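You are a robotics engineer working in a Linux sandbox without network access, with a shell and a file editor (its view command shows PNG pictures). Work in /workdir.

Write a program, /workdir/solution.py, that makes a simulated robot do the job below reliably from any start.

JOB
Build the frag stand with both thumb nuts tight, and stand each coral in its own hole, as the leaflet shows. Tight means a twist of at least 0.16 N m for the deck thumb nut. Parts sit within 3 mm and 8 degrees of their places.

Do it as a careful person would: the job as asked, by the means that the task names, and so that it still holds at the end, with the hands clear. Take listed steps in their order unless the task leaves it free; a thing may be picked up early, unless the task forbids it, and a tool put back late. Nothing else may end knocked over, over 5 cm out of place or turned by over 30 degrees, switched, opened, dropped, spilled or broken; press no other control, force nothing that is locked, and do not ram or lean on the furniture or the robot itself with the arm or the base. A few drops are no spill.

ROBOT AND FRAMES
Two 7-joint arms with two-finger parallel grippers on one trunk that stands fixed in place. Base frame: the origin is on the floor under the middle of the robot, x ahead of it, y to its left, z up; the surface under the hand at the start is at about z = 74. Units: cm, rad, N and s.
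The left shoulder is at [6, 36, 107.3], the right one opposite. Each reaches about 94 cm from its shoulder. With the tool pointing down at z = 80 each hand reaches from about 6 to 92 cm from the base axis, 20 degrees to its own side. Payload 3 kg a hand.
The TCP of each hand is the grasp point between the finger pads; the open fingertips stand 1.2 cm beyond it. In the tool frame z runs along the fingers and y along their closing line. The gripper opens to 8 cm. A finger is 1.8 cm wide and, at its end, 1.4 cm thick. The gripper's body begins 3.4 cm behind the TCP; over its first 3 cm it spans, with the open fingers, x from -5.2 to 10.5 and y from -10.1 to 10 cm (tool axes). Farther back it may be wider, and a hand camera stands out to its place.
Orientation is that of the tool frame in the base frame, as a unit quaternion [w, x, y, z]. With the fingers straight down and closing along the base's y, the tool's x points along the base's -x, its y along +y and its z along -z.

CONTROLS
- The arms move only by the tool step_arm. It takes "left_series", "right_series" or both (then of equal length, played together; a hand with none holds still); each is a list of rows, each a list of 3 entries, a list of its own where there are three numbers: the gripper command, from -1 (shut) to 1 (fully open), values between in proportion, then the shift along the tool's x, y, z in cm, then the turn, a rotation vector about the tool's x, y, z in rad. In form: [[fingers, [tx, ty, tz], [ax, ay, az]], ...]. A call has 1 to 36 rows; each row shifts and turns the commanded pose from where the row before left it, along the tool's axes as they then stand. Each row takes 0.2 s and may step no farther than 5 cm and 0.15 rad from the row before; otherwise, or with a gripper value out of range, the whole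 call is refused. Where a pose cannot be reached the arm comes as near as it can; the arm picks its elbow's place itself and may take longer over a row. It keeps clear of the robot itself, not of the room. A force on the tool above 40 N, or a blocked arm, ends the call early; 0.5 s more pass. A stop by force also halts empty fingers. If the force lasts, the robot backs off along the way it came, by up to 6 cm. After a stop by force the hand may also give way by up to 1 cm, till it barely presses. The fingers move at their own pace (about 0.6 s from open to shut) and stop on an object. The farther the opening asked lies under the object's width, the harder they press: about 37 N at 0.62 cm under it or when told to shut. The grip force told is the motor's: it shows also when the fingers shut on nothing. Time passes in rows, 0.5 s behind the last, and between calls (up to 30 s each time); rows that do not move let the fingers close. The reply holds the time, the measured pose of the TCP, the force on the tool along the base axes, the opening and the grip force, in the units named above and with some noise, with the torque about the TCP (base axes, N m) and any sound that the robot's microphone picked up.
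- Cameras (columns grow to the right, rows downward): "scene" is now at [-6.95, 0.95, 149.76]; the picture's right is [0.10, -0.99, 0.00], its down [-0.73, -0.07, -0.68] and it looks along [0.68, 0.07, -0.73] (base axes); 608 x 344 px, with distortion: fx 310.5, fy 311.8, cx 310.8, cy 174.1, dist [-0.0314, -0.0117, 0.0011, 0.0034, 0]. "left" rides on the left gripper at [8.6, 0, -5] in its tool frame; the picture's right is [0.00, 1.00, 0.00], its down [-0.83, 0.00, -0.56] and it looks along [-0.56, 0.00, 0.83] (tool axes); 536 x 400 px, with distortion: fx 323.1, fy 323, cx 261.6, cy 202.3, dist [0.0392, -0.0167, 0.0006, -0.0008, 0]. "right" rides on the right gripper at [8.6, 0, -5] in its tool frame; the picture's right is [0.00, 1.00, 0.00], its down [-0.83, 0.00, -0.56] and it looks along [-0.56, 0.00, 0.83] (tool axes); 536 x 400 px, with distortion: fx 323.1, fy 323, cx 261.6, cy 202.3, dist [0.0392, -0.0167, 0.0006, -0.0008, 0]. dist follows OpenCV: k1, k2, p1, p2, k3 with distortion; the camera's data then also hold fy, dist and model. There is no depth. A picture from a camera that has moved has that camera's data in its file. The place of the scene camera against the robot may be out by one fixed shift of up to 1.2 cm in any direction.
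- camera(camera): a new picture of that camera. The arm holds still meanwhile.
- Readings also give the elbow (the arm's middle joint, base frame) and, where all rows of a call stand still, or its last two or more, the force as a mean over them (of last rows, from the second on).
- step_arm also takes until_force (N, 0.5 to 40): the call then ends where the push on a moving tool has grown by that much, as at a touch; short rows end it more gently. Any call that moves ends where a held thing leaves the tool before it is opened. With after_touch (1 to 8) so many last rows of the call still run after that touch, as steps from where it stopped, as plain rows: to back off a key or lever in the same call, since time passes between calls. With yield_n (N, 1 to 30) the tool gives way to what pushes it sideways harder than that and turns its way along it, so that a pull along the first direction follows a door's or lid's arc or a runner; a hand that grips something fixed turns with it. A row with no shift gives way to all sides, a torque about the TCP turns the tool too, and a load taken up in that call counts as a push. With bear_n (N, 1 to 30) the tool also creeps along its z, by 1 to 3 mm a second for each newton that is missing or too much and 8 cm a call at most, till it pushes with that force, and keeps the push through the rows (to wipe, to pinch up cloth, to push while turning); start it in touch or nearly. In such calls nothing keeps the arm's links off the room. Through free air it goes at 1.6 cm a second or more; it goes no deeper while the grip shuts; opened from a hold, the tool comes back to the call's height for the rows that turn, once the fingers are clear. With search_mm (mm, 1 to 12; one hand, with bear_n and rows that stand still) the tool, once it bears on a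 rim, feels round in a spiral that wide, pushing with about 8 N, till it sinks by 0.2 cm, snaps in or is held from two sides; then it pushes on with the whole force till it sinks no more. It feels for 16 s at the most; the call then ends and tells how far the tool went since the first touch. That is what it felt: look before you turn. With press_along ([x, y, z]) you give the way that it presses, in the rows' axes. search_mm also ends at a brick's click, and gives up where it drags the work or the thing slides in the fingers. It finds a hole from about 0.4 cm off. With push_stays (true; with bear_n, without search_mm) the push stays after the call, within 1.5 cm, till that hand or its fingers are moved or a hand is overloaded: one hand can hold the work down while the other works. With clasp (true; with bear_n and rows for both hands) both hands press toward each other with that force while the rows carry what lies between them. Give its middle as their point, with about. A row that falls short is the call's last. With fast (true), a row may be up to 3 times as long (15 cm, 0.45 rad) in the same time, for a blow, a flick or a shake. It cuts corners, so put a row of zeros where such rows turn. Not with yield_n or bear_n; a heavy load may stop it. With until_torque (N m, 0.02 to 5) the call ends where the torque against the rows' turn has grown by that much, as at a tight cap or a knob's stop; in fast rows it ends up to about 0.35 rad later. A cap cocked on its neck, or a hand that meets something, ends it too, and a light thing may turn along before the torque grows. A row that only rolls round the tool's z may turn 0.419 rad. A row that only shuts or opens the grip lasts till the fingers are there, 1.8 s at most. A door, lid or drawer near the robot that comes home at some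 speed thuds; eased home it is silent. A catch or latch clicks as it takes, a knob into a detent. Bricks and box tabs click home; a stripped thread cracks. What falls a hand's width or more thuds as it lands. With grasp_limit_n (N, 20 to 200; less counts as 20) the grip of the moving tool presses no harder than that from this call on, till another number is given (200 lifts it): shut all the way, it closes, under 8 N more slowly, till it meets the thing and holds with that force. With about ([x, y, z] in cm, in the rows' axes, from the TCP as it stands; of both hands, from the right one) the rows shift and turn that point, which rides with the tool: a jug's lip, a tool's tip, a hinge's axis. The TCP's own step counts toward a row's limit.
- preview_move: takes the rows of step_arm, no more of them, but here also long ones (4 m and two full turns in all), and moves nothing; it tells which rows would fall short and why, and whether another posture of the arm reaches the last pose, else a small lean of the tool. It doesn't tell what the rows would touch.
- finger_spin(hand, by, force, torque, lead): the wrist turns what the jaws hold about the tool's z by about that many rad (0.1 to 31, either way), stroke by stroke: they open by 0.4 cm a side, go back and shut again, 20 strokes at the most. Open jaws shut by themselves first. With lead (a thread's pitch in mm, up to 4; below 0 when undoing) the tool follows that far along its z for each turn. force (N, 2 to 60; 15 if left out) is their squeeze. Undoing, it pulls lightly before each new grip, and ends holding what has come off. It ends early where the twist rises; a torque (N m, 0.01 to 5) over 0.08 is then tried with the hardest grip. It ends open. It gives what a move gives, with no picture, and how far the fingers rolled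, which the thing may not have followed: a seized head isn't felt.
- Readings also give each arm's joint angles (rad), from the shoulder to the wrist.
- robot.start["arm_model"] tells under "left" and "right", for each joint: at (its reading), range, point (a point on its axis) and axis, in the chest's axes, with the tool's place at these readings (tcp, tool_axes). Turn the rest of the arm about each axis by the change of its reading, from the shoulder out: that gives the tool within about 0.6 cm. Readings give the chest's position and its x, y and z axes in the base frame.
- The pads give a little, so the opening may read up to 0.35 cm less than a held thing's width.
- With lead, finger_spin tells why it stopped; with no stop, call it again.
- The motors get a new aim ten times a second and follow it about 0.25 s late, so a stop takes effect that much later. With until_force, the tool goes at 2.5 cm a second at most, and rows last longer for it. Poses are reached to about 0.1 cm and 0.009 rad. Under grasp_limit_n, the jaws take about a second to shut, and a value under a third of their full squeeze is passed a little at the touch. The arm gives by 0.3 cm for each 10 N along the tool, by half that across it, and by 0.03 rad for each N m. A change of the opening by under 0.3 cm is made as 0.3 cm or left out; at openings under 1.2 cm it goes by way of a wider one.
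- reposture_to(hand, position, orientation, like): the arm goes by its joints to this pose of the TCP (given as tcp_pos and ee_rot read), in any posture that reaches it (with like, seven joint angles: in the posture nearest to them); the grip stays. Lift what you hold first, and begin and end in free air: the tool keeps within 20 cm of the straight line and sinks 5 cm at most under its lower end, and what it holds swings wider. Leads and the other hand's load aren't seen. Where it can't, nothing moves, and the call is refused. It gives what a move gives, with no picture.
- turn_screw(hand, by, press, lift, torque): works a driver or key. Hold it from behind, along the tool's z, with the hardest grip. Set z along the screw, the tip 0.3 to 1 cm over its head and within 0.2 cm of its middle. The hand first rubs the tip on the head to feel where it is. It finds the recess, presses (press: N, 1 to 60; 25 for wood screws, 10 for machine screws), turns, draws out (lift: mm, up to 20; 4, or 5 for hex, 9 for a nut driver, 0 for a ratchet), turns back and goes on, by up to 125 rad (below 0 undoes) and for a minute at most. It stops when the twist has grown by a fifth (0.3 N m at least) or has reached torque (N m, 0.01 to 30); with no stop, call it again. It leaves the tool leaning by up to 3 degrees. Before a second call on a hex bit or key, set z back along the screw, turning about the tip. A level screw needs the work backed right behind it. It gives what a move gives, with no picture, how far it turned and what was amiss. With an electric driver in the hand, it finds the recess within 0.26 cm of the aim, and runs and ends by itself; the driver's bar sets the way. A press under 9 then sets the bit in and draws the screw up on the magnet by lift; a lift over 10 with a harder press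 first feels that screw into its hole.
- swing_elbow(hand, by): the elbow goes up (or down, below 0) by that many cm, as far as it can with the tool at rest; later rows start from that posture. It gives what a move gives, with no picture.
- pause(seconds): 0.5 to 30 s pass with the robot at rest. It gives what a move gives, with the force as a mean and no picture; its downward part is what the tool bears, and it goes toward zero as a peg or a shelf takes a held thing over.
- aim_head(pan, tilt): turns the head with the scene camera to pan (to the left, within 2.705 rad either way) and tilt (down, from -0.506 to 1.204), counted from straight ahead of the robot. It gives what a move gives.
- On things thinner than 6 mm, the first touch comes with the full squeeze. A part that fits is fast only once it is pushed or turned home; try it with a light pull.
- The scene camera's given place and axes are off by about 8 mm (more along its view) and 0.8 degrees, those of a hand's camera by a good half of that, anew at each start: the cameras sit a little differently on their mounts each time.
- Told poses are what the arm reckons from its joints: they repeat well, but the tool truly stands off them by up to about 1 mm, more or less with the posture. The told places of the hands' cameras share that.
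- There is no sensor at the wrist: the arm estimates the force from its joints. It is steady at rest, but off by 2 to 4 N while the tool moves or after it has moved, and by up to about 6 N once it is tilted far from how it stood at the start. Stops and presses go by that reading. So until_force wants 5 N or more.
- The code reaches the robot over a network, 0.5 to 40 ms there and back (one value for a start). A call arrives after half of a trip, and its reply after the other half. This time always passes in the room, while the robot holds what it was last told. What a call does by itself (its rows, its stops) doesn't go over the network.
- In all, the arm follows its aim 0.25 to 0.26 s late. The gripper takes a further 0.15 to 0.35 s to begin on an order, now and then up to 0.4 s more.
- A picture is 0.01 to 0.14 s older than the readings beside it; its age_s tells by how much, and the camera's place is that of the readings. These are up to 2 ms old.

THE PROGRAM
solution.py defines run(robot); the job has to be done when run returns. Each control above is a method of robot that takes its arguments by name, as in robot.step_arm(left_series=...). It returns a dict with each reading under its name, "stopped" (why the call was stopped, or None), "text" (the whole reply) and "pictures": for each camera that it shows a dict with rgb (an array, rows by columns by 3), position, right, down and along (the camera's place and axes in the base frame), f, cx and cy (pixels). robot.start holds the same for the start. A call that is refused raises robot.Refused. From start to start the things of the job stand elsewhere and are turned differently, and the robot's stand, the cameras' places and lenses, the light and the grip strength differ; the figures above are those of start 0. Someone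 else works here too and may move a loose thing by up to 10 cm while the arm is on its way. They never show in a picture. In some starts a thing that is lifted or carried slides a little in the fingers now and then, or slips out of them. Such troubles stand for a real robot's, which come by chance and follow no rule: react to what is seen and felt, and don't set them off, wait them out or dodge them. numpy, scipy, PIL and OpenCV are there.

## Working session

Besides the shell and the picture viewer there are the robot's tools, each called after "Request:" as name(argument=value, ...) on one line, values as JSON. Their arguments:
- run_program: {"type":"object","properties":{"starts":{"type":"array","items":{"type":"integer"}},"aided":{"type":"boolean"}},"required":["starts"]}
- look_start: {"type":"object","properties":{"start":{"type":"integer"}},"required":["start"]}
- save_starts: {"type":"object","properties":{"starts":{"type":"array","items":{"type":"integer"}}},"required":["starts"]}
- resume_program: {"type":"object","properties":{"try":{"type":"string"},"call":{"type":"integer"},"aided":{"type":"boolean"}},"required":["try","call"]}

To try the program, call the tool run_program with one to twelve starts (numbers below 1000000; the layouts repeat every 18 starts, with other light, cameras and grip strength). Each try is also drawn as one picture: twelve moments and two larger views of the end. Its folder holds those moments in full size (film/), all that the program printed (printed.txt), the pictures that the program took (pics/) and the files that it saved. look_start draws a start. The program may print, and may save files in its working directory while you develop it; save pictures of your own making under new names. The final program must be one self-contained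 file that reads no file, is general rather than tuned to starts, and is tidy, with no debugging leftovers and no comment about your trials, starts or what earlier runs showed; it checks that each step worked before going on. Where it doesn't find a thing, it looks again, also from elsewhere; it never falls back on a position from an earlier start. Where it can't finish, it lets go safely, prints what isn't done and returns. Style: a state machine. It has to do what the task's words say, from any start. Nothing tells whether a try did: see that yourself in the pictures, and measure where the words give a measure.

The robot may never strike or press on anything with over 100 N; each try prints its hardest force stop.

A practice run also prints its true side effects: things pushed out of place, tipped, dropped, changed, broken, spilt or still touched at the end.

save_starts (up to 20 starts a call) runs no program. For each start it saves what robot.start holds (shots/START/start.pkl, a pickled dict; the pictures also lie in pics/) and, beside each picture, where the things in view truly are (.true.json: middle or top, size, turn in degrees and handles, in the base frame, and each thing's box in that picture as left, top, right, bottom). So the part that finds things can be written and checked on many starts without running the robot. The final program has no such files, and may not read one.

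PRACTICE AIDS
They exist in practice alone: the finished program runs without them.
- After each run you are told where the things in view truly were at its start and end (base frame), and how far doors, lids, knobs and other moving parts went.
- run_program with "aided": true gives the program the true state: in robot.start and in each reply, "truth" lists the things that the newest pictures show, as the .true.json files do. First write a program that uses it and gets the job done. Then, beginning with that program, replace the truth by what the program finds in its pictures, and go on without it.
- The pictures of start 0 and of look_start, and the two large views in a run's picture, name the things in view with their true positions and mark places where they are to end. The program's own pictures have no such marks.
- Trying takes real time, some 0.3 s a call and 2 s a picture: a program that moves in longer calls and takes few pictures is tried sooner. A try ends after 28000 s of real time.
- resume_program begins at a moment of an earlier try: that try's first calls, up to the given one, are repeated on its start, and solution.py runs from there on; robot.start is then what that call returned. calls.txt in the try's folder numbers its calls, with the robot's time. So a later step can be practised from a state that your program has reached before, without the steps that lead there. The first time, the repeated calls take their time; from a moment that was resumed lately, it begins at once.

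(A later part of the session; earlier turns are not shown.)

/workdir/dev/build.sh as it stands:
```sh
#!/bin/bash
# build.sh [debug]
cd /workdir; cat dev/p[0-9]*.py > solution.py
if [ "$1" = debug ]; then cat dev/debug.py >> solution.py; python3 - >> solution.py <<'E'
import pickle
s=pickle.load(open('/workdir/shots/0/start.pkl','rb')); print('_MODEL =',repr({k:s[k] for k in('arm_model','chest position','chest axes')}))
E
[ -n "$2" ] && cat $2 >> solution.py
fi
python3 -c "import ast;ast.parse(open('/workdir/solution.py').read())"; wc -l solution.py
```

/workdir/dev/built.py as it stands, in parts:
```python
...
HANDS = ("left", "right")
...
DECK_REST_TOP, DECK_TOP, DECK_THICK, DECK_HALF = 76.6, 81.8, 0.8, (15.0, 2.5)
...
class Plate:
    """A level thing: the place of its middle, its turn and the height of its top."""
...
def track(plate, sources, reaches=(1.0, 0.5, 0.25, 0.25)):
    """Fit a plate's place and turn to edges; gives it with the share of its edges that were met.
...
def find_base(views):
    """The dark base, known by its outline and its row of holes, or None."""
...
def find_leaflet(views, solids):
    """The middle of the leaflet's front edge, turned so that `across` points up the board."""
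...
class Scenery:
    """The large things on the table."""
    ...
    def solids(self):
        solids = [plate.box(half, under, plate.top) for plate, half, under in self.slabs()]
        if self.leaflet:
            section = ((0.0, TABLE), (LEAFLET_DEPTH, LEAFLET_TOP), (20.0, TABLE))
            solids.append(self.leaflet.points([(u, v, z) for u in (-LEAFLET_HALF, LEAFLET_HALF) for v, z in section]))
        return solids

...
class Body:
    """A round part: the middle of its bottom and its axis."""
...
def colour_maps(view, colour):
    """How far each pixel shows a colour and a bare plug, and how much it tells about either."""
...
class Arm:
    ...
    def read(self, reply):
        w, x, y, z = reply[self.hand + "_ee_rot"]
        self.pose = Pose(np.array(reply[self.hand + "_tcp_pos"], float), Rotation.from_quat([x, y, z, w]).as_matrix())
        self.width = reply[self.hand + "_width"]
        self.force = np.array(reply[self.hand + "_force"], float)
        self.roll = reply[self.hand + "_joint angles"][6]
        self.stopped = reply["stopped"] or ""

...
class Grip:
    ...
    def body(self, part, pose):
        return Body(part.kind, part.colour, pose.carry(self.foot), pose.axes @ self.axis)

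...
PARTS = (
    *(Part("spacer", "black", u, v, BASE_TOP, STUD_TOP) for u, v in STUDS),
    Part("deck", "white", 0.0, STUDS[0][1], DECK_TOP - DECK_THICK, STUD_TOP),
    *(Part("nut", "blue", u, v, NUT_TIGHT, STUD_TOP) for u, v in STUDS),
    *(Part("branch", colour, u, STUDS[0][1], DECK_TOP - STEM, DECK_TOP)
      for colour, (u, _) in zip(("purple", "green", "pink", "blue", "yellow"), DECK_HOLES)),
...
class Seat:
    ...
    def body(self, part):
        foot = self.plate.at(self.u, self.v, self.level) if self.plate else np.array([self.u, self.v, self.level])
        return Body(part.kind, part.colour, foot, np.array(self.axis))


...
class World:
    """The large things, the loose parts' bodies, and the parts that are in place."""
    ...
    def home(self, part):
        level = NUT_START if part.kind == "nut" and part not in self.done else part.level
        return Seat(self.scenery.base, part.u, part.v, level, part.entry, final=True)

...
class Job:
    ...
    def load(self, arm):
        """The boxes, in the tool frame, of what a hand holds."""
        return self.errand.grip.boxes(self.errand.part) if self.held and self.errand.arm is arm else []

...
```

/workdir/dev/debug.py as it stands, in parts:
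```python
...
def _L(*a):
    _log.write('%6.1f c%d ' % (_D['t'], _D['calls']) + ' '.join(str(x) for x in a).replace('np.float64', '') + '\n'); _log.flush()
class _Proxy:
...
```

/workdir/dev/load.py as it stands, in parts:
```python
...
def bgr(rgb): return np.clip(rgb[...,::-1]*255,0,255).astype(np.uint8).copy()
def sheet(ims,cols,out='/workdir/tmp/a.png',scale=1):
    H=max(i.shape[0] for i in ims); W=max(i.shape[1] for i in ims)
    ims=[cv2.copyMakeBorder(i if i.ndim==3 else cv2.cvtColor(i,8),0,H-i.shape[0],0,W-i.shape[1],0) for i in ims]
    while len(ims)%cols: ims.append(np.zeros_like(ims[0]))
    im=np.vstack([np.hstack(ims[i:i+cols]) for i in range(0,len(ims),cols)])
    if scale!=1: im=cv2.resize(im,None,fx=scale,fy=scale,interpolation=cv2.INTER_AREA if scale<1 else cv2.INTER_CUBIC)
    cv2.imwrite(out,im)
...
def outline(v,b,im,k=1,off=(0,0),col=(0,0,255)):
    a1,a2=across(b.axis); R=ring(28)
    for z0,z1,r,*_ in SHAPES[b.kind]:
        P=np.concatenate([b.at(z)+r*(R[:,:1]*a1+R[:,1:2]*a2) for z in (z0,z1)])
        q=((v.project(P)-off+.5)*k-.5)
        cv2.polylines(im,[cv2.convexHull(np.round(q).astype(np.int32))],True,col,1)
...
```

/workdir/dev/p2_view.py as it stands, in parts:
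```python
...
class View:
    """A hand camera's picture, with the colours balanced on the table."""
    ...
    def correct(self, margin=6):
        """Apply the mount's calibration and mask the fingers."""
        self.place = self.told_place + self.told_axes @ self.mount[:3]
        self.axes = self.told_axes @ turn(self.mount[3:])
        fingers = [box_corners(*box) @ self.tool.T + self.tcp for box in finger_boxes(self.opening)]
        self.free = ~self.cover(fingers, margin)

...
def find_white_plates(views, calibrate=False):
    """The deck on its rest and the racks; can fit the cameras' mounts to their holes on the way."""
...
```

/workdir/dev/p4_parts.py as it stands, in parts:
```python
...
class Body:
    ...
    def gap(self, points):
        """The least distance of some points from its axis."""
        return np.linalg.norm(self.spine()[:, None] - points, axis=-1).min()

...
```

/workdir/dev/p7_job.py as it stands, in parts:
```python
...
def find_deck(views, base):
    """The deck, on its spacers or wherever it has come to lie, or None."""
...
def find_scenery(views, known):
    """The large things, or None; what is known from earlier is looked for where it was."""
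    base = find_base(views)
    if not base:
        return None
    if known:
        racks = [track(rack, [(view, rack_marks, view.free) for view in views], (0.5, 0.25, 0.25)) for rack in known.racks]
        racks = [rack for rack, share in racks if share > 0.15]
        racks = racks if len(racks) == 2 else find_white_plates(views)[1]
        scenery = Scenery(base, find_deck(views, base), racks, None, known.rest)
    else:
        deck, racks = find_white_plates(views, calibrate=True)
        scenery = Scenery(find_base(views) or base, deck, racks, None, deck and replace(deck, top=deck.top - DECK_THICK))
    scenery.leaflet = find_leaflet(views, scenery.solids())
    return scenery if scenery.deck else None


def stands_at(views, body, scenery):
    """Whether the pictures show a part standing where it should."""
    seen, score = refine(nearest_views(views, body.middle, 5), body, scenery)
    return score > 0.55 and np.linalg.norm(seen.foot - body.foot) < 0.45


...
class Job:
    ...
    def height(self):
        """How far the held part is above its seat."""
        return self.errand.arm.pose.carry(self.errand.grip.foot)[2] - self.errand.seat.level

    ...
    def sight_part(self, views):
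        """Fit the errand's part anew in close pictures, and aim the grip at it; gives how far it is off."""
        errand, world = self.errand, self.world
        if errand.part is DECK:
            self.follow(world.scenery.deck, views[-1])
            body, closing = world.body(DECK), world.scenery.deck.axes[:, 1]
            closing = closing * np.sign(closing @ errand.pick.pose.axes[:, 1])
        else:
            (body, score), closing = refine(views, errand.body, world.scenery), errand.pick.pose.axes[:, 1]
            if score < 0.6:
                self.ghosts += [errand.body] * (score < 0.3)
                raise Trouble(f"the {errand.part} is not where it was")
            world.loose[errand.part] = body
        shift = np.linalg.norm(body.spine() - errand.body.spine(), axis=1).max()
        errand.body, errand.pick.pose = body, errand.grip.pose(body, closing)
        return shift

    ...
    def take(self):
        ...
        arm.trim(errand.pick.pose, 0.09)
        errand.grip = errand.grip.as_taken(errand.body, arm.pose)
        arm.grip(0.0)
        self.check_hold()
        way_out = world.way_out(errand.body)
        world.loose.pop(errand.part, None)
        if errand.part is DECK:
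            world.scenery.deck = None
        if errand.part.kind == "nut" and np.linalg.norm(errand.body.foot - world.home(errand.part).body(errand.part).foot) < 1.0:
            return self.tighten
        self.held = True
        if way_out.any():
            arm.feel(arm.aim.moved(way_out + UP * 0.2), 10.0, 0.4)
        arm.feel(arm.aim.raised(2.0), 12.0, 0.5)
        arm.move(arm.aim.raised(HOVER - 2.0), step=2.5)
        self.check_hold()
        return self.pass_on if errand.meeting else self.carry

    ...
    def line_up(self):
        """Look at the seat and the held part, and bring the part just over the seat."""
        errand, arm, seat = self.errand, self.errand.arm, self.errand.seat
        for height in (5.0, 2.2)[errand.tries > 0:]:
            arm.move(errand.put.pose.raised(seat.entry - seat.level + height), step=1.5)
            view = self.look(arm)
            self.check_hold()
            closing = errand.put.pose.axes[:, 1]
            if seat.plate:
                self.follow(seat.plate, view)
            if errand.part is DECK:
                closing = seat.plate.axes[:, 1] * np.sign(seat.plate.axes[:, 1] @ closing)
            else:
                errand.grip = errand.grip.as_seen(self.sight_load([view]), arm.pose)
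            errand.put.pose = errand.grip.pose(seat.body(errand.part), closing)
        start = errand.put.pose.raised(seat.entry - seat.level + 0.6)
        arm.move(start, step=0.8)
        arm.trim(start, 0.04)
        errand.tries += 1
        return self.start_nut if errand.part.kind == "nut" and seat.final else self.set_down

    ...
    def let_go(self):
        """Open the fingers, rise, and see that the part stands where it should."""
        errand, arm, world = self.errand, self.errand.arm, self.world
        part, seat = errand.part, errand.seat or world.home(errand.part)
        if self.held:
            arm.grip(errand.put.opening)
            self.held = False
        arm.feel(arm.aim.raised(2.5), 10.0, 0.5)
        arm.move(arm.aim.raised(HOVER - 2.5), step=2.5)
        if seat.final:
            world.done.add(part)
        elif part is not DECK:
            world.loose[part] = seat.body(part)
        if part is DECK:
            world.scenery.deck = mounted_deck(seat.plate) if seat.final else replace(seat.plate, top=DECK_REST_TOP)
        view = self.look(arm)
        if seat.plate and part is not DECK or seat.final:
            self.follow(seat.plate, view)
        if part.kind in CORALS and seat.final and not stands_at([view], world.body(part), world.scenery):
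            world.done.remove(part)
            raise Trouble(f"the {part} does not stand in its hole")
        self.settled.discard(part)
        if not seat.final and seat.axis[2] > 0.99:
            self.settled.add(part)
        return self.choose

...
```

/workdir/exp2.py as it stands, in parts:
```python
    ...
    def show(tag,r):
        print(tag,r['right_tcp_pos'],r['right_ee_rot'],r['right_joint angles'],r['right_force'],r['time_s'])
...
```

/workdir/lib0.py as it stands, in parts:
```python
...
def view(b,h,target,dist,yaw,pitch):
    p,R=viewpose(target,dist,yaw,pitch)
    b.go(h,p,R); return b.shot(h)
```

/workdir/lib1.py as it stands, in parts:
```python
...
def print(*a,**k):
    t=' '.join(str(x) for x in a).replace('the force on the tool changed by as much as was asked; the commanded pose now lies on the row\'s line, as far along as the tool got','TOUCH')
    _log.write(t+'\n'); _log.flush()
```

Request:
run_program(starts=[72,84,75,85], aided=true)

```text
start 72: the program crashed; ended at 22 s after 24 calls; force stops 0; side effects: none; picture: runs/021_start72/film.png
truly, at the start (base frame, cm): frag stand base middle [68.7, 6.7, 78.3], turned -66.0 degrees; upper deck middle [51.5, 2.1, 76.2], turned -87.0 degrees; deck spacer middle [55.2, 42.7, 76.0], turned -155.0 degrees; deck spacer middle [46.5, -1.0, 76.0], turned 99.0 degrees; purple branch coral middle [83.6, -20.1, 77.3], turned -142.0 degrees; green branch coral middle [64.2, -14.4, 77.3], turned 150.0 degrees; pink branch coral middle [78.8, 31.0, 77.3], turned -120.0 degrees; blue branch coral middle [58.5, -37.1, 77.3], turned -151.0 degrees; yellow branch coral middle [51.4, -16.9, 77.3], turned -61.0 degrees; red dome coral middle [52.1, 22.2, 76.2], turned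 -117.0 degrees; green polyp coral middle [72.8, -13.3, 76.1], turned -105.0 degrees; teal dome coral middle [48.2, 28.0, 76.2], turned 102.0 degrees; orange polyp coral middle [53.8, 28.0, 76.1], turned -169.0 degrees; yellow dome coral middle [50.9, -22.4, 76.2], turned 19.0 degrees; purple polyp coral middle [81.1, 39.4, 76.1], turned -93.0 degrees; deck thumb nut middle [78.4, 44.8, 74.8], turned 36.0 degrees
truly, at the end (base frame, cm): frag stand base middle [68.7, 6.7, 78.3], turned -66.0 degrees; upper deck middle [51.5, 2.1, 76.2], turned -87.0 degrees; deck spacer middle [55.2, 42.7, 76.0], turned -155.0 degrees; deck spacer middle [46.5, -1.0, 76.0], turned 99.0 degrees; purple branch coral middle [83.6, -20.1, 77.3], turned -142.0 degrees; green branch coral middle [64.2, -14.4, 77.3], turned 150.0 degrees; pink branch coral middle [78.8, 31.0, 77.3], turned -120.0 degrees; blue branch coral middle [58.5, -37.1, 77.3], turned -151.0 degrees; yellow branch coral middle [51.4, -16.9, 77.3], turned -61.0 degrees; red dome coral middle [52.1, 22.2, 76.2], turned -117.0 degrees; green polyp coral middle [72.8, -13.3, 76.1], turned -105.0 degrees; teal dome coral middle [48.2, 28.0, 76.2], turned 102.0 degrees; orange polyp coral middle [53.8, 28.0, 76.1], turned -169.0 degrees; yellow dome coral middle [50.9, -22.4, 76.2], turned 19.0 degrees; purple polyp coral middle [81.1, 39.4, 76.1], turned -93.0 degrees; deck thumb nut middle [78.4, 44.8, 74.8], turned 36.0 degrees
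Traceback (most recent call last):
  File "solution.py", line 2099, in run
    Job(_Proxy(robot)).run()
    ~~~~~~~~~~~~~~~~~~~~~~^^
  File "solution.py", line 1629, in run
    state = state()
  File "solution.py", line 2071, in g
    try: r = f(s, *a, **k)
             ~^^^^^^^^^^^^
  File "solution.py", line 1729, in survey
    self.calibrate(views, scenery)
    ~~~~~~~~~~~~~~^^^^^^^^^^^^^^^^
  File "solution.py", line 1705, in calibrate
    arm = self.arms[rack.y < 0]
          ~~~~~~~~~^^^^^^^^^^^^
TypeError: list indices must be integers or slices, not numpy.bool

start 84: the program crashed; ended at 22 s after 24 calls; force stops 0; side effects: none; picture: runs/021_start84/film.png
truly, at the start (base frame, cm): frag stand base middle [63.6, 10.5, 78.3], turned -92.0 degrees; upper deck middle [48.7, 8.5, 76.2], turned -82.0 degrees; deck spacer middle [77.8, 15.2, 76.0], turned 97.0 degrees; deck spacer middle [58.9, -32.4, 76.0], turned -142.0 degrees; purple branch coral middle [63.9, -28.1, 75.4], turned -165.0 degrees; green branch coral middle [48.7, -32.5, 77.3], turned 130.0 degrees; pink branch coral middle [76.1, 3.9, 77.3], turned 11.0 degrees; blue branch coral middle [81.3, -16.7, 77.3], turned -94.0 degrees; yellow branch coral middle [69.9, -30.1, 77.3], turned 43.0 degrees; red dome coral middle [71.0, 53.2, 76.2], turned -155.0 degrees; green polyp coral middle [49.3, -12.6, 76.1], turned 10.0 degrees; teal dome coral middle [54.9, 44.7, 76.2], turned -164.0 degrees; orange polyp coral middle [76.0, 24.4, 76.1], turned -161.0 degrees; yellow dome coral middle [76.9, -5.7, 76.2], turned -93.0 degrees; purple polyp coral middle [51.9, 25.1, 76.1], turned 133.0 degrees; deck thumb nut middle [61.9, 46.1, 74.8], turned -17.0 degrees
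truly, at the end (base frame, cm): frag stand base middle [63.6, 10.5, 78.3], turned -92.0 degrees; upper deck middle [48.7, 8.5, 76.2], turned -82.0 degrees; deck spacer middle [77.8, 15.2, 76.0], turned 97.0 degrees; deck spacer middle [58.9, -32.4, 76.0], turned -142.0 degrees; purple branch coral middle [63.9, -28.1, 75.4], turned -165.0 degrees; green branch coral middle [48.7, -32.5, 77.3], turned 130.0 degrees; pink branch coral middle [76.1, 3.9, 77.3], turned 11.0 degrees; blue branch coral middle [81.3, -16.7, 77.3], turned -94.0 degrees; yellow branch coral middle [69.9, -30.1, 77.3], turned 43.0 degrees; red dome coral middle [71.0, 53.2, 76.2], turned -155.0 degrees; green polyp coral middle [49.3, -12.6, 76.1], turned 10.0 degrees; teal dome coral middle [54.9, 44.7, 76.2], turned -164.0 degrees; orange polyp coral middle [76.0, 24.4, 76.1], turned -161.0 degrees; yellow dome coral middle [76.9, -5.7, 76.2], turned -93.0 degrees; purple polyp coral middle [51.9, 25.1, 76.1], turned 133.0 degrees; deck thumb nut middle [61.9, 46.1, 74.8], turned -17.0 degrees
Traceback (most recent call last):
  File "solution.py", line 2099, in run
    Job(_Proxy(robot)).run()
    ~~~~~~~~~~~~~~~~~~~~~~^^
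  File "solution.py", line 1629, in run
    state = state()
  File "solution.py", line 2071, in g
    try: r = f(s, *a, **k)
             ~^^^^^^^^^^^^
  File "solution.py", line 1729, in survey
    self.calibrate(views, scenery)
    ~~~~~~~~~~~~~~^^^^^^^^^^^^^^^^
  File "solution.py", line 1705, in calibrate
    arm = self.arms[rack.y < 0]
          ~~~~~~~~~^^^^^^^^^^^^
TypeError: list indices must be integers or slices, not numpy.bool

start 75: the program ran to its end; ended at 60 s after 57 calls; force stops 0; side effects: none; picture: runs/021_start75/film.png
truly, at the start (base frame, cm): frag stand base middle [60.3, 2.9, 78.3], turned -88.0 degrees; upper deck middle [49.9, 4.5, 76.2], turned -88.0 degrees; deck spacer middle [79.4, 21.2, 76.0], turned 97.0 degrees; deck spacer middle [44.0, 1.9, 76.0], turned 140.0 degrees; purple branch coral middle [48.9, -21.5, 77.3], turned 136.0 degrees; green branch coral middle [71.3, -6.9, 77.3], turned 33.0 degrees; pink branch coral middle [66.0, 42.0, 77.3], turned -143.0 degrees; blue branch coral middle [78.3, -1.3, 77.3], turned -112.0 degrees; yellow branch coral middle [79.2, -25.7, 77.3], turned 42.0 degrees; red dome coral middle [50.8, 27.3, 76.2], turned 179.0 degrees; green polyp coral middle [79.6, -7.7, 76.1], turned -48.0 degrees; teal dome coral middle [70.8, 5.9, 76.2], turned -67.0 degrees; orange polyp coral middle [43.6, 18.0, 76.1], turned -7.0 degrees; yellow dome coral middle [58.4, -32.9, 76.2], turned -81.0 degrees; purple polyp coral middle [86.7, 36.2, 76.1], turned 21.0 degrees; deck thumb nut middle [51.4, 33.8, 74.8], turned 118.0 degrees
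truly, at the end (base frame, cm): frag stand base middle [60.3, 2.9, 78.3], turned -88.0 degrees; upper deck middle [49.9, 4.5, 76.2], turned -88.0 degrees; deck spacer middle [79.4, 21.2, 76.0], turned 97.0 degrees; deck spacer middle [44.0, 1.9, 76.0], turned 140.0 degrees; purple branch coral middle [48.9, -21.5, 77.3], turned 136.0 degrees; green branch coral middle [71.3, -6.9, 77.3], turned 33.0 degrees; pink branch coral middle [66.0, 42.0, 77.3], turned -143.0 degrees; blue branch coral middle [78.3, -1.3, 77.3], turned -112.0 degrees; yellow branch coral middle [79.2, -25.7, 77.3], turned 42.0 degrees; red dome coral middle [50.8, 27.3, 76.2], turned 179.0 degrees; green polyp coral middle [79.6, -7.7, 76.1], turned -48.0 degrees; teal dome coral middle [70.8, 5.9, 76.2], turned -67.0 degrees; orange polyp coral middle [43.6, 18.0, 76.1], turned -7.0 degrees; yellow dome coral middle [58.4, -32.9, 76.2], turned -81.0 degrees; purple polyp coral middle [86.7, 36.2, 76.1], turned 21.0 degrees; deck thumb nut middle [51.4, 33.8, 74.8], turned 118.0 degrees
survey: not everything can be found
Not done: black spacer, black spacer, white deck, blue nut, blue nut, purple branch coral, green branch coral, pink branch coral, blue branch coral, yellow branch coral, red dome coral, green polyp coral, teal dome coral, orange polyp coral, yellow dome coral, purple polyp coral

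start 85: the program ran to its end; ended at 54 s after 57 calls; force stops 0; side effects: none; picture: runs/021_start85/film.png
truly, at the start (base frame, cm): frag stand base middle [63.4, -2.4, 78.3], turned 94.0 degrees; upper deck middle [51.2, 0.4, 76.2], turned -83.0 degrees; deck spacer middle [71.2, 18.1, 76.0], turned 26.0 degrees; deck spacer middle [45.0, -0.4, 76.0], turned -102.0 degrees; purple branch coral middle [77.2, -15.6, 77.3], turned -17.0 degrees; green branch coral middle [52.3, -18.3, 77.3], turned -98.0 degrees; pink branch coral middle [51.9, 39.1, 77.3], turned -76.0 degrees; blue branch coral middle [80.3, -8.7, 77.3], turned 60.0 degrees; yellow branch coral middle [80.4, -35.4, 77.3], turned -19.0 degrees; red dome coral middle [64.4, 39.7, 76.2], turned 116.0 degrees; green polyp coral middle [77.0, 0.1, 76.1], turned 124.0 degrees; teal dome coral middle [48.2, 32.8, 76.2], turned -169.0 degrees; orange polyp coral middle [81.2, 39.0, 76.1], turned 104.0 degrees; yellow dome coral middle [51.2, -34.1, 76.2], turned -46.0 degrees; purple polyp coral middle [46.9, 26.0, 76.1], turned -177.0 degrees; deck thumb nut middle [77.6, 19.2, 74.8], turned 91.0 degrees
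truly, at the end (base frame, cm): frag stand base middle [63.4, -2.4, 78.3], turned 94.0 degrees; upper deck middle [51.2, 0.4, 76.2], turned -83.0 degrees; deck spacer middle [71.2, 18.1, 76.0], turned 26.0 degrees; deck spacer middle [45.0, -0.4, 76.0], turned -102.0 degrees; purple branch coral middle [77.2, -15.6, 77.3], turned -17.0 degrees; green branch coral middle [52.3, -18.3, 77.3], turned -98.0 degrees; pink branch coral middle [51.9, 39.1, 77.3], turned -76.0 degrees; blue branch coral middle [80.3, -8.7, 77.3], turned 60.0 degrees; yellow branch coral middle [80.4, -35.4, 77.3], turned -19.0 degrees; red dome coral middle [64.4, 39.7, 76.2], turned 116.0 degrees; green polyp coral middle [77.0, 0.1, 76.1], turned 124.0 degrees; teal dome coral middle [48.2, 32.8, 76.2], turned -169.0 degrees; orange polyp coral middle [81.2, 39.0, 76.1], turned 104.0 degrees; yellow dome coral middle [51.2, -34.1, 76.2], turned -46.0 degrees; purple polyp coral middle [46.9, 26.0, 76.1], turned -177.0 degrees; deck thumb nut middle [77.6, 19.2, 74.8], turned 91.0 degrees
survey: not everything can be found
Not done: black spacer, black spacer, white deck, blue nut, blue nut, purple branch coral, green branch coral, pink branch coral, blue branch coral, yellow branch coral, red dome coral, green polyp coral, teal dome coral, orange polyp coral, yellow dome coral, purple polyp coral
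```

```bash
cd /workdir && cat >> dev/load.py <<'EOF'
def records(run):
    d=glob.glob(f'/workdir/runs/{run}')[0]; out=[]
    with open(d+'/views.pkl','rb') as f:
        while True:
            try: out.append(pickle.load(f))
            except EOFError: return out
def view_of(r,mount=None):
    pic=dict(r['cam'],rgb=cv2.imdecode(r['png'],1))
    v=View(pic,r['hand'],r['mount'].copy() if mount is None else mount,r['tcp'],r['tool'],r['width']); v.gain=r['gain']; return v
def world_from(r):
    w=r['world']; P=lambda p:p and Plate(*p)
    sc=Scenery(P(w['base']),P(w['deck']),[P(k) for k in w['racks']],P(w['leaflet']),P(w['rest']))
    return World(sc,{PARTS[k]:Body(PARTS[k].kind,PARTS[k].colour,*b) for k,b in w['loose'].items()},{PARTS[k] for k in w['done']})
EOF
cat > tmp/t17.py <<'EOF'
import sys; sys.path.insert(0,'/workdir/dev')
from load import *
for run in ('021_start75','021_start85'):
    R=records(run)[:16]; M={h:np.zeros(6) for h in HANDS}; V=[view_of(r,M[r['hand']]) for r in R]
    for v in V: v.correct(18)
    print(find_base(V)); print(find_white_plates(V,True), M); print(find_base(V))
EOF
python3 tmp/t17.py | sed 's/np.float64//g'
```

```text
None
(Plate(x=(49.95955911401942), y=(4.447624562298483), yaw=(-1.5378187878133227), top=76.6), [Plate(x=(64.06907372607604), y=(31.45614346576135), yaw=(0.034227327398456325), top=76.4), Plate(x=(65.81935906251884), y=(-21.51537317792954), yaw=(0.03379395172357313), top=76.4)]) {'left': array([-0.03,  0.47, -1.05,  0.  ,  0.  ,  0.  ]), 'right': array([-0.19, -0.38,  0.35, -0.  ,  0.01,  0.  ])}
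Plate(x=(60.35646326582928), y=(2.893533935415297), yaw=(-1.5442204637265027), top=77.0)
None
(Plate(x=(51.28398438053275), y=(0.33042736593978983), yaw=(-1.4457774045354126), top=76.6), [Plate(x=(63.91236792397814), y=(26.492622792117725), yaw=(0.08057535510465867), top=76.4), Plate(x=(68.20155582130168), y=(-26.28987281954186), yaw=(0.08135143459104491), top=76.4)]) {'left': array([ 0.05,  0.31,  0.87, -0.01,  0.  , -0.  ]), 'right': array([-0.36, -0.06,  1.13, -0.01, -0.  , -0.  ])}
Plate(x=(63.3892018844019), y=(-2.462234080256437), yaw=(1.636328451985349), top=77.0)
```

```bash
cd /workdir && python3 - <<'EOF'
p='dev/p7_job.py'; s=open(p).read()
old=s[s.index('    base = find_base(views)\n    if not base'):s.index('def stands_at')]
new='''    if known:
        racks = [track(rack, [(view, rack_marks, view.free) for view in views], (0.5, 0.25, 0.25)) for rack in known.racks]
        racks = [rack for rack, share in racks if share > 0.15]
        deck, racks, rest = None, racks if len(racks) == 2 else find_white_plates(views)[1], known.rest
    else:
        deck, racks = find_white_plates(views, calibrate=True)
        rest = deck and replace(deck, top=deck.top - DECK_THICK)
    base = find_base(views)
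    deck = base and (deck or find_deck(views, base))
    if not deck:
        return None
    scenery = Scenery(base, deck, racks, None, rest)
    scenery.leaflet = find_leaflet(views, scenery.solids())
    return scenery


'''
s=s.replace(old,new).replace("self.arms[rack.y < 0]","self.arms[int(rack.y < 0)]")
s=s.replace('''        if errand.part.kind == "nut" and np.linalg.norm(errand.body.foot - world.home(errand.part).body(errand.part).foot) < 1.0:
            return self.tighten''','''        if errand.part.kind == "nut" and errand.body.gap(world.home(errand.part).body(errand.part).foot) < 0.6:
            errand.seat = world.home(errand.part)
            return self.tighten''').replace("errand.seat or world.home(errand.part)","errand.seat")
s=s.replace("self.ghosts += [errand.body] * (score < 0.3)","self.ghosts += [errand.body] if score < 0.3 else []").replace("(5.0, 2.2)[errand.tries > 0:]","(2.2,) if errand.tries else (5.0, 2.2)")
open(p,'w').write(s)
p='dev/p4_parts.py'; s=open(p).read()
open(p,'w').write(s)
EOF
dev/build.sh debug
```

```text
2102 solution.py
```

Request:
run_program(starts=[72], aided=true)

```text
start 72: the program crashed; ended at 163 s after 115 calls; force stops 0; side effects: none; picture: runs/022_start72/film.png
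truly, at the start (base frame, cm): frag stand base middle [68.7, 6.7, 78.3], turned -66.0 degrees; upper deck middle [51.5, 2.1, 76.2], turned -87.0 degrees; deck spacer middle [55.2, 42.7, 76.0], turned -155.0 degrees; deck spacer middle [46.5, -1.0, 76.0], turned 99.0 degrees; purple branch coral middle [83.6, -20.1, 77.3], turned -142.0 degrees; green branch coral middle [64.2, -14.4, 77.3], turned 150.0 degrees; pink branch coral middle [78.8, 31.0, 77.3], turned -120.0 degrees; blue branch coral middle [58.5, -37.1, 77.3], turned -151.0 degrees; yellow branch coral middle [51.4, -16.9, 77.3], turned -61.0 degrees; red dome coral middle [52.1, 22.2, 76.2], turned -117.0 degrees; green polyp coral middle [72.8, -13.3, 76.1], turned -105.0 degrees; teal dome coral middle [48.2, 28.0, 76.2], turned 102.0 degrees; orange polyp coral middle [53.8, 28.0, 76.1], turned -169.0 degrees; yellow dome coral middle [50.9, -22.4, 76.2], turned 19.0 degrees; purple polyp coral middle [81.1, 39.4, 76.1], turned -93.0 degrees; deck thumb nut middle [78.4, 44.8, 74.8], turned 36.0 degrees
truly, at the end (base frame, cm): frag stand base middle [68.7, 6.7, 78.3], turned -66.0 degrees; upper deck middle [51.5, 2.1, 76.2], turned -87.0 degrees; deck spacer middle [66.3, 20.3, 79.0], turned 175.0 degrees; green branch coral middle [64.2, -14.4, 77.3], turned 150.0 degrees; pink branch coral middle [78.8, 31.0, 77.3], turned -120.0 degrees; blue branch coral middle [58.5, -37.1, 77.3], turned -151.0 degrees; yellow branch coral middle [51.4, -16.9, 77.3], turned -61.0 degrees; red dome coral middle [52.1, 22.2, 76.2], turned -117.0 degrees; teal dome coral middle [48.2, 28.0, 76.2], turned 102.0 degrees; orange polyp coral middle [53.8, 28.0, 76.1], turned -169.0 degrees; yellow dome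 coral middle [50.9, -22.4, 76.2], turned 19.0 degrees; purple polyp coral middle [81.1, 39.4, 76.1], turned -93.0 degrees; deck thumb nut middle [78.4, 44.8, 74.8], turned 36.0 degrees; deck thumb nut middle [52.2, -32.6, 74.8], turned -42.0 degrees; deck rest middle [51.5, 2.1, 74.9], turned -87.0 degrees; coral holder middle [64.9, 29.5, 75.2], turned -87.0 degrees
approach: the black spacer is not where it was
Traceback (most recent call last):
  File "solution.py", line 2101, in run
    Job(_Proxy(robot)).run()
    ~~~~~~~~~~~~~~~~~~~~~~^^
  File "solution.py", line 1630, in run
    state = state()
  File "solution.py", line 2073, in g
    try: r = f(s, *a, **k)
             ~^^^^^^^^^^^^
  File "solution.py", line 1779, in approach
    return self.take if self.sight_part(errand.views) < 0.7 else self.choose
                        ~~~~~~~~~~~~~~~^^^^^^^^^^^^^^
  File "solution.py", line 2073, in g
    try: r = f(s, *a, **k)
             ~^^^^^^^^^^^^
  File "solution.py", line 1769, in sight_part
    shift = np.linalg.norm(body.spine() - errand.body.spine(), axis=1).max()
                           ~~~~~~~~~~^^
  File "solution.py", line 617, in spine
    return np.linspace(self.foot, self.at(HEIGHTS[self.kind]), 7)
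                                          ~~~~~~~^^^^^^^^^^^
KeyError: 'deck'
```

```bash
cd /workdir && cut -c1-230 runs/022_start72/log.txt | sed -n '25,175p' | grep -v '   \. step left n.* right n'
```

```text
  21.0 c24    pic 15 right
  26.8 c25    . step r n11 p[38.08, -50.02, 108.01] f[0.2, -1.3, 0.4] w8.01 q7 -0.101   
  30.5 c26    . step l n12 p[63.88, 30.86, 87.08] f[-0.4, -0.6, -0.8] w8.01 q7 -0.749   
  30.5 c27    pic 16 left
  34.5 c28    . step l n13 p[63.95, 28.4, 86.96] f[-0.6, -0.5, -1.2] w8.01 q7 0.965   
  34.5 c29    pic 17 left
  37.0 c30    . step l n9 p[38.0, 50.04, 107.97] f[-0.7, -2.0, 0.0] w8.01 q7 -0.19   
  39.8 c31    . step r n11 p[67.14, -22.19, 86.96] f[1.4, -2.8, 0.4] w8.01 q7 1.002   
  39.8 c32    pic 18 right
  43.0 c33    . step r n13 p[67.14, -24.48, 87.0] f[1.3, -2.5, 1.6] w8.01 q7 -0.682   
  43.0 c34    pic 19 right
  43.0 c34    world Scenery(base=Plate(x=(68.66993629460399), y=(6.748779265663761), yaw=(-1.1556745034710771), top=77.0), deck=Plate(x=(51.50243933218111), y=(2.1911461592477965), yaw=(-1.5098062442951774), top=76.6), racks=[Plat
 [('red dome cor', array([52.04, 22.33, 74.  ]), 0.0), ('orange polyp', array([53.72, 28.12, 74.  ]), 0.0), ('yellow dome ', array([ 50.84, -22.43,  74.  ]), 0.0), ('yellow branc', array([ 51.39, -16.84,  74.  ]), 0.0), ('green br
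  43.0 c34    cpu 8
  43.0 c34 == choose 
  43.0 c34    plan black spacer left lean 0 cost 0.2 open 3.75 at [55.06 42.68 74.  ] tilt 0 home
  43.0 c34    cpu 6
  43.0 c34 == approach black spacer
  57.4 c35    . step r n10 p[38.11, -50.02, 107.92] f[3.0, -0.4, -1.9] w8.01 q7 -0.316   
  59.3 c36    . step l n7 p[54.99, 42.63, 84.07] f[-0.2, -0.4, 0.9] w3.72 q7 -0.267   
  59.3 c37    pic 20 left
  59.3 c37    sight shift 0.07 score 0.96 err [-0.18  0.04  0.  ] tilt 0/0
  59.3 c37 == take black spacer
  60.5 c38    . step l n3 p[54.98, 42.79, 79.23] f[-0.9, 0.0, 2.2] w3.72 q7 -0.337   
  60.5 c39    pic 21 left
  60.5 c39    sight shift 0.04 score 0.96 err [-0.22  0.05  0.  ] tilt 0/0
  61.3 c40    . step l n1 p[55.03, 42.68, 78.59] f[0.1, -0.7, 1.8] w3.72 q7 -0.342   
  62.1 c41    . step l n1 p[54.92, 42.8, 78.59] f[0.6, -1.2, 1.7] w3.72 q7 -0.346   
  62.8 c42    . step l n1 p[54.99, 42.67, 78.58] f[0.2, 0.3, 0.4] w3.72 q7 -0.342   
  63.6 c43    . step l n1 p[54.99, 42.8, 78.58] f[0.1, -0.2, 0.1] w3.72 q7 -0.34   
  64.9 c44    . step l n4 p[54.91, 42.79, 77.14] f[-1.2, -1.1, 0.9] w3.72 q7 -0.377 {'until_force': 8.0}  
  66.2 c45    . step l n1 p[54.92, 42.8, 77.14] f[-1.0, -1.0, 1.0] w2.18 q7 -0.377   
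  67.6 c46    . step l n4 p[54.96, 42.78, 79.09] f[-1.4, -0.8, -1.1] w2.18 q7 -0.353 {'until_force': 12.0}  
  68.5 c47    . step l n2 p[54.94, 42.8, 84.15] f[-1.3, -1.1, -0.7] w2.18 q7 -0.281   
  68.5 c47 == carry black spacer
  70.3 c48    . step l n6 p[66.28, 20.47, 90.84] f[0.2, 0.2, -0.9] w2.18 q7 -0.319   
  70.3 c48    put cost 0.0 open 3.05
  70.3 c48 == line_up black spacer
  71.0 c49    . step l n1 p[66.29, 20.46, 90.84] f[-0.2, -0.4, -0.6] w2.18 q7 -0.319   
  71.0 c50    pic 22 left
  71.0 c50    follow [ 68.68   6.77 -66.11] share [0.77, 0.78] (array([-0.02,  0.07]), -66.0)
  71.0 c50    load err [-0.14  0.22  0.  ] tilt 0/0 moved [-0.  0. -0.] [-0.  0.  0.]
  72.1 c51    . step l n2 p[66.28, 20.59, 87.97] f[-0.9, -0.8, -0.4] w2.18 q7 -0.332   
  72.1 c52    pic 23 left
  72.1 c52    follow [ 68.69   6.78 -66.15] share [0.69, 0.69] (array([-0.01,  0.08]), -66.0)
  72.1 c52    load err [-0.15  0.15 -0.07] tilt 0/0 moved [-0.  0. -0.] [ 0. -0. -0.]
  73.1 c53    . step l n2 p[66.34, 20.61, 86.4] f[-1.4, -1.1, -1.1] w2.18 q7 -0.335   
  73.1 c53 == set_down black spacer
  74.8 c54    . step l n32 p[66.35, 20.57, 85.76] f[-1.5, -0.7, 0.6] w2.18 q7 -0.349 {'until_force': 5.0} stopped in row 6 (left hand): TOUCH 
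  82.7 c55    . step l n4 p[66.21, 20.59, 80.14] f[-1.1, 0.2, 1.9] w2.18 q7 -0.363 {'bear_n': 6, 'search_mm': 4} stopped in row 4 (left hand): it sank and bears again, or is held from two sides; the commanded pose is now the measu
  82.7 c55    height 0.00 -> let_go
  82.7 c55 == let_go black spacer
  84.2 c56    . step l n1 p[66.21, 20.58, 80.14] f[-1.0, 0.1, 1.3] w3.07 q7 -0.363   
  85.7 c57    . step l n5 p[66.19, 20.55, 82.57] f[-0.4, -1.4, 0.2] w3.07 q7 -0.356 {'until_force': 10.0}  
  86.7 c58    . step l n2 p[66.21, 20.61, 87.14] f[-1.7, -1.0, -1.4] w3.07 q7 -0.344   
  86.7 c59    pic 24 left
  86.7 c59    follow [ 68.65   6.83 -66.14] share [0.71, 0.71] (array([-0.05,  0.13]), -66.0)
  86.7 c59    placed score 0.96 err [0.09 0.29 0.  ] tilt 0/0
  86.7 c59 == choose black spacer
  86.7 c59    plan black spacer right lean 0 cost 0.3 open 3.75 at [46.54 -0.91 74.  ] tilt 0 home
  86.7 c59 == approach black spacer
  89.7 c60    . step l n11 p[38.03, 49.97, 107.99] f[-0.9, 0.3, 0.2] w3.07 q7 -0.182   
  93.7 c61    . step r n13 p[46.39, -0.96, 84.08] f[0.8, -2.2, -0.6] w3.72 q7 0.719   
  93.7 c62    pic 25 right
  93.7 c62 !! TROUBLE approach the black spacer is not where it was score 0.55 share [0.71, 0.71]
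  93.7 c62 == recover black spacer
  97.5 c63    . step r n12 p[46.4, -0.97, 89.92] f[0.4, -1.3, -0.8] w3.72 q7 0.648 {'until_force': 12.0}  
  97.5 c63 == survey 
 100.4 c64    . step r n12 p[37.95, -49.93, 107.82] f[0.1, -2.1, 0.4] w7.98 q7 -0.3   
 102.1 c65    . step l n3 p[44.0, 39.96, 107.99] f[-0.8, -1.1, -1.4] w8.01 q7 -0.017 r n3 p[43.93, -39.98, 107.91] f[-0.1, -1.0, -0.5] w7.98 q7 -0.077   
 102.1 c66    pic 26 left
 102.1 c67    pic 27 right
 104.1 c68    . step l n6 p[41.97, 16.93, 103.04] f[-1.6, -0.7, 0.9] w8.01 q7 0.061 r n6 p[41.96, -16.94, 102.93] f[0.6, -2.0, 0.2] w7.98 q7 0.012   
 104.1 c69    pic 28 left
 104.1 c70    pic 29 right
 106.1 c71    . step l n7 p[56.07, 22.07, 102.07] f[-1.2, 0.0, -1.6] w8.01 q7 -0.859 r n7 p[55.96, -21.98, 101.94] f[-0.1, -1.0, -0.7] w7.98 q7 -0.852   
 106.1 c72    pic 30 left
 106.1 c73    pic 31 right
 107.9 c74    . step l n4 p[72.98, 22.02, 104.05] f[-0.7, -0.4, -0.8] w8.01 q7 -0.766 r n4 p[73.03, -22.04, 103.95] f[0.9, -0.7, -0.7] w7.98 q7 -0.698   
 107.9 c75    pic 32 left
 107.9 c76    pic 33 right
 110.7 c77    . step l n11 p[69.99, 45.95, 112.03] f[0.5, -1.1, -2.1] w8.01 q7 -0.007 r n11 p[70.01, -46.02, 111.8] f[0.2, 0.2, -0.1] w7.98 q7 0.056   
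 110.7 c78    pic 34 left
 110.7 c79    pic 35 right
 113.0 c80    . step l n8 p[56.02, 30.05, 102.87] f[0.1, -0.4, -1.1] w8.01 q7 1.152 r n8 p[55.93, -30.04, 102.91] f[1.2, -2.7, -0.1] w7.98 q7 1.138   
 113.0 c81    pic 36 left
 113.0 c82    pic 37 right
 115.6 c83    . step l n10 p[66.06, 4.0, 106.04] f[-0.2, 0.3, -1.7] w8.01 q7 0.41 r n10 p[51.96, -48.0, 107.99] f[-0.7, -1.0, 1.2] w7.98 q7 0.211   
 115.6 c84    pic 38 left
 115.6 c85    pic 39 right
 118.5 c86    . step l n11 p[51.83, 47.98, 108.05] f[-0.2, -1.7, -0.2] w8.01 q7 0.213 r n11 p[49.95, -1.99, 105.99] f[1.4, -2.3, 0.1] w7.98 q7 0.56   
 118.5 c87    pic 40 left
 118.5 c88    pic 41 right
 118.5 c88    world Scenery(base=Plate(x=(68.66783634949172), y=(6.743252141273555), yaw=(-1.1550690256963942), top=77.0), deck=Plate(x=(51.522535150155676), y=(2.192375904832961), yaw=(-1.5100710458030244), top=76.6), racks=[Plat
 [('red dome cor', array([52.06, 22.34, 74.  ]), 0.0), ('orange polyp', array([53.73, 28.11, 74.  ]), 0.0), ('yellow dome ', array([ 50.87, -22.43,  74.  ]), 0.0), ('yellow branc', array([ 51.41, -16.84,  74.  ]), 0.0), ('green br
 118.5 c88    cpu 8
 118.5 c88 == choose 
 118.5 c88    plan black spacer right lean 10 cost 0.4 open 3.75 at [46.55 -0.87 74.  ] tilt 0 home
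 118.5 c88 == approach black spacer
 128.3 c89    . step l n6 p[37.97, 49.99, 108.01] f[1.5, -1.7, -2.0] w8.01 q7 -0.14   
 129.9 c90    . step r n5 p[46.51, -0.89, 84.15] f[-0.7, -2.4, 0.3] w3.77 q7 0.768   
 129.9 c91    pic 42 right
 129.9 c91    sight shift 0.33 score 0.61 err [-0.27  0.2   0.  ] tilt 0/0
 129.9 c91 == take black spacer
 131.1 c92    . step r n3 p[46.28, -0.79, 79.29] f[0.9, -1.7, -0.6] w3.77 q7 0.768   
 131.1 c93    pic 43 right
 131.1 c93    sight shift 0.03 score 0.61 err [-0.3  0.2  0. ] tilt 0/0
 131.9 c94    . step r n1 p[46.18, -0.79, 78.6] f[1.1, -3.0, 1.0] w3.77 q7 0.77   
 133.2 c95    . step r n4 p[46.17, -0.82, 77.1] f[-0.8, -1.1, 0.3] w3.77 q7 0.768 {'until_force': 8.0}  
 134.4 c96    . step r n1 p[46.18, -0.82, 77.1] f[-0.3, -1.5, 0.4] w2.08 q7 0.773   
 135.8 c97    . step r n4 p[46.17, -0.8, 79.08] f[1.1, -0.8, -1.3] w2.08 q7 0.775 {'until_force': 12.0}  
 136.8 c98    . step r n2 p[46.12, -0.75, 84.15] f[1.5, -1.0, -0.8] w2.08 q7 0.78   
 136.8 c98 == carry black spacer
 139.1 c99    . step r n8 p[77.27, -4.2, 90.85] f[1.3, -2.1, -0.1] w2.08 q7 1.044   
 139.1 c99    put cost 0.0 open 3.05
 139.1 c99 == line_up black spacer
 139.9 c100    . step r n1 p[77.33, -4.19, 90.87] f[-0.6, -3.1, -1.0] w2.08 q7 1.044   
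 139.9 c101    pic 44 right
 139.9 c101    follow [ 68.66   6.68 -66.28] share [0.72, 0.72] (array([-0.04, -0.02]), -66.0)
 139.9 c101    load err [-0.25  0.2  -0.03] tilt 0/1 moved [-0.  0. -0.] [-0. -0.  0.]
 140.9 c102    . step r n2 p[77.33, -4.18, 87.99] f[0.1, -1.3, 0.8] w2.08 q7 1.037   
 140.9 c103    pic 45 right
 140.9 c103    follow [ 68.72   6.67 -66.33] share [0.7, 0.7] (array([ 0.02, -0.03]), -66.0)
 140.9 c103    load err [-0.25  0.21 -0.01] tilt 0/1 moved [0. 0. 0.] [-0. -0.  0.]
 141.9 c104    . step r n2 p[77.32, -4.24, 86.38] f[1.7, -0.3, 0.2] w2.08 q7 1.04   
 142.6 c105    . step r n1 p[77.32, -4.33, 86.39] f[0.7, -0.5, 0.2] w2.08 q7 1.03   
 143.4 c106    . step r n1 p[77.31, -4.22, 86.49] f[0.0, -1.9, -1.6] w2.08 q7 1.04   
 144.1 c107    . step r n1 p[77.32, -4.31, 86.37] f[-0.3, -0.6, -0.4] w2.08 q7 1.031   
 144.1 c107 == set_down black spacer
 145.7 c108    . step r n32 p[77.35, -4.34, 85.78] f[0.6, -1.9, 1.9] w2.08 q7 1.03 {'until_force': 5.0} stopped in row 5 (right hand): TOUCH 
 155.3 c109    . step r n4 p[76.9, -4.19, 80.06] f[-0.1, -3.0, 0.8] w2.08 q7 1.023 {'bear_n': 6, 'search_mm': 4} stopped in row 4 (right hand): it sank and bears again, or is held from two sides; the commanded pose is now the meas
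 155.3 c109    height -0.04 -> let_go
 155.3 c109 == let_go black spacer
 156.4 c110    . step r n1 p[76.9, -4.19, 80.06] f[0.0, -2.8, 0.5] w3.09 q7 1.023   
 157.9 c111    . step r n5 p[76.86, -4.21, 82.55] f[0.1, -3.0, -1.5] w3.09 q7 1.026 {'until_force': 10.0}  
 158.9 c112    . step r n2 p[76.9, -4.2, 87.04] f[0.7, -3.3, -1.0] w3.09 q7 1.035   
 158.9 c113    pic 46 right
 158.9 c113    follow [ 68.67   6.66 -66.32] share [0.75, 0.76] (array([-0.03, -0.04]), -66.0)
 158.9 c113    placed score 0.61 err [ 0.2  0.1 -0. ] tilt 0/0
 158.9 c113 == choose black spacer
 158.9 c113    plan white deck right lean 0 cost 0.2 open 6.6 at [51.52  2.19 75.8 ] tilt 0 home
 158.9 c113 == approach white deck
 163.2 c114    . step r n18 p[51.52, 2.23, 83.6] f[1.4, -1.8, 0.4] w6.58 q7 -0.705   
 163.2 c115    pic 47 right
 163.2 c115    follow [ 51.49   2.18 -86.63] share [0.88, 0.88] (array([-0.01,  0.08]), -87.0)
 163.2 c115 Traceback (most recent call last):
  File "solution.py", line 2073, in g
    try: r = f(s, *a, **k)
             ~^^^^^^^^^^^^
  File "solution.py", line 1769, in sight_part
    shift = np.linalg.norm(body.spine() - errand.body.spine(), axis=1).max()
```

```bash
cd /workdir && cat > tmp/show.py <<'EOF'
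# show.py run pics...   (picture numbers of the log); draws the errand's body
import sys; sys.path.insert(0,'/workdir/dev')
from load import *
R=records(sys.argv[1]); ims=[]
for n in sys.argv[2:]:
    m=n.endswith('m'); r=R[int(n.rstrip('m'))]; v=view_of(r); im=bgr(v.rgb)
    if r['part'] is not None and r['part']!=2:
        p=PARTS[r['part']]; b=Body(p.kind,p.colour,*r['body'])
        if m: im=bgr(colour_maps(v,p.colour)[...,:3])
        if r['held']: b=Body(p.kind,p.colour,r['grip'][0]@r['arms'][HANDS.index(r['arm'])][1].T+r['arms'][HANDS.index(r['arm'])][0],r['arms'][HANDS.index(r['arm'])][1]@r['grip'][1])
        if r['state']!='let_go': outline(v,b,im)
    cv2.putText(im,f"{n} {r['state']} {r['hand']}",(5,15),0,.5,(0,0,255)); ims.append(im)
sheet(ims,min(len(ims),3))
EOF
python3 tmp/show.py 022_start72 20 21 25 20m 21m 25m 22 23 44
```

```text
(no output)
```

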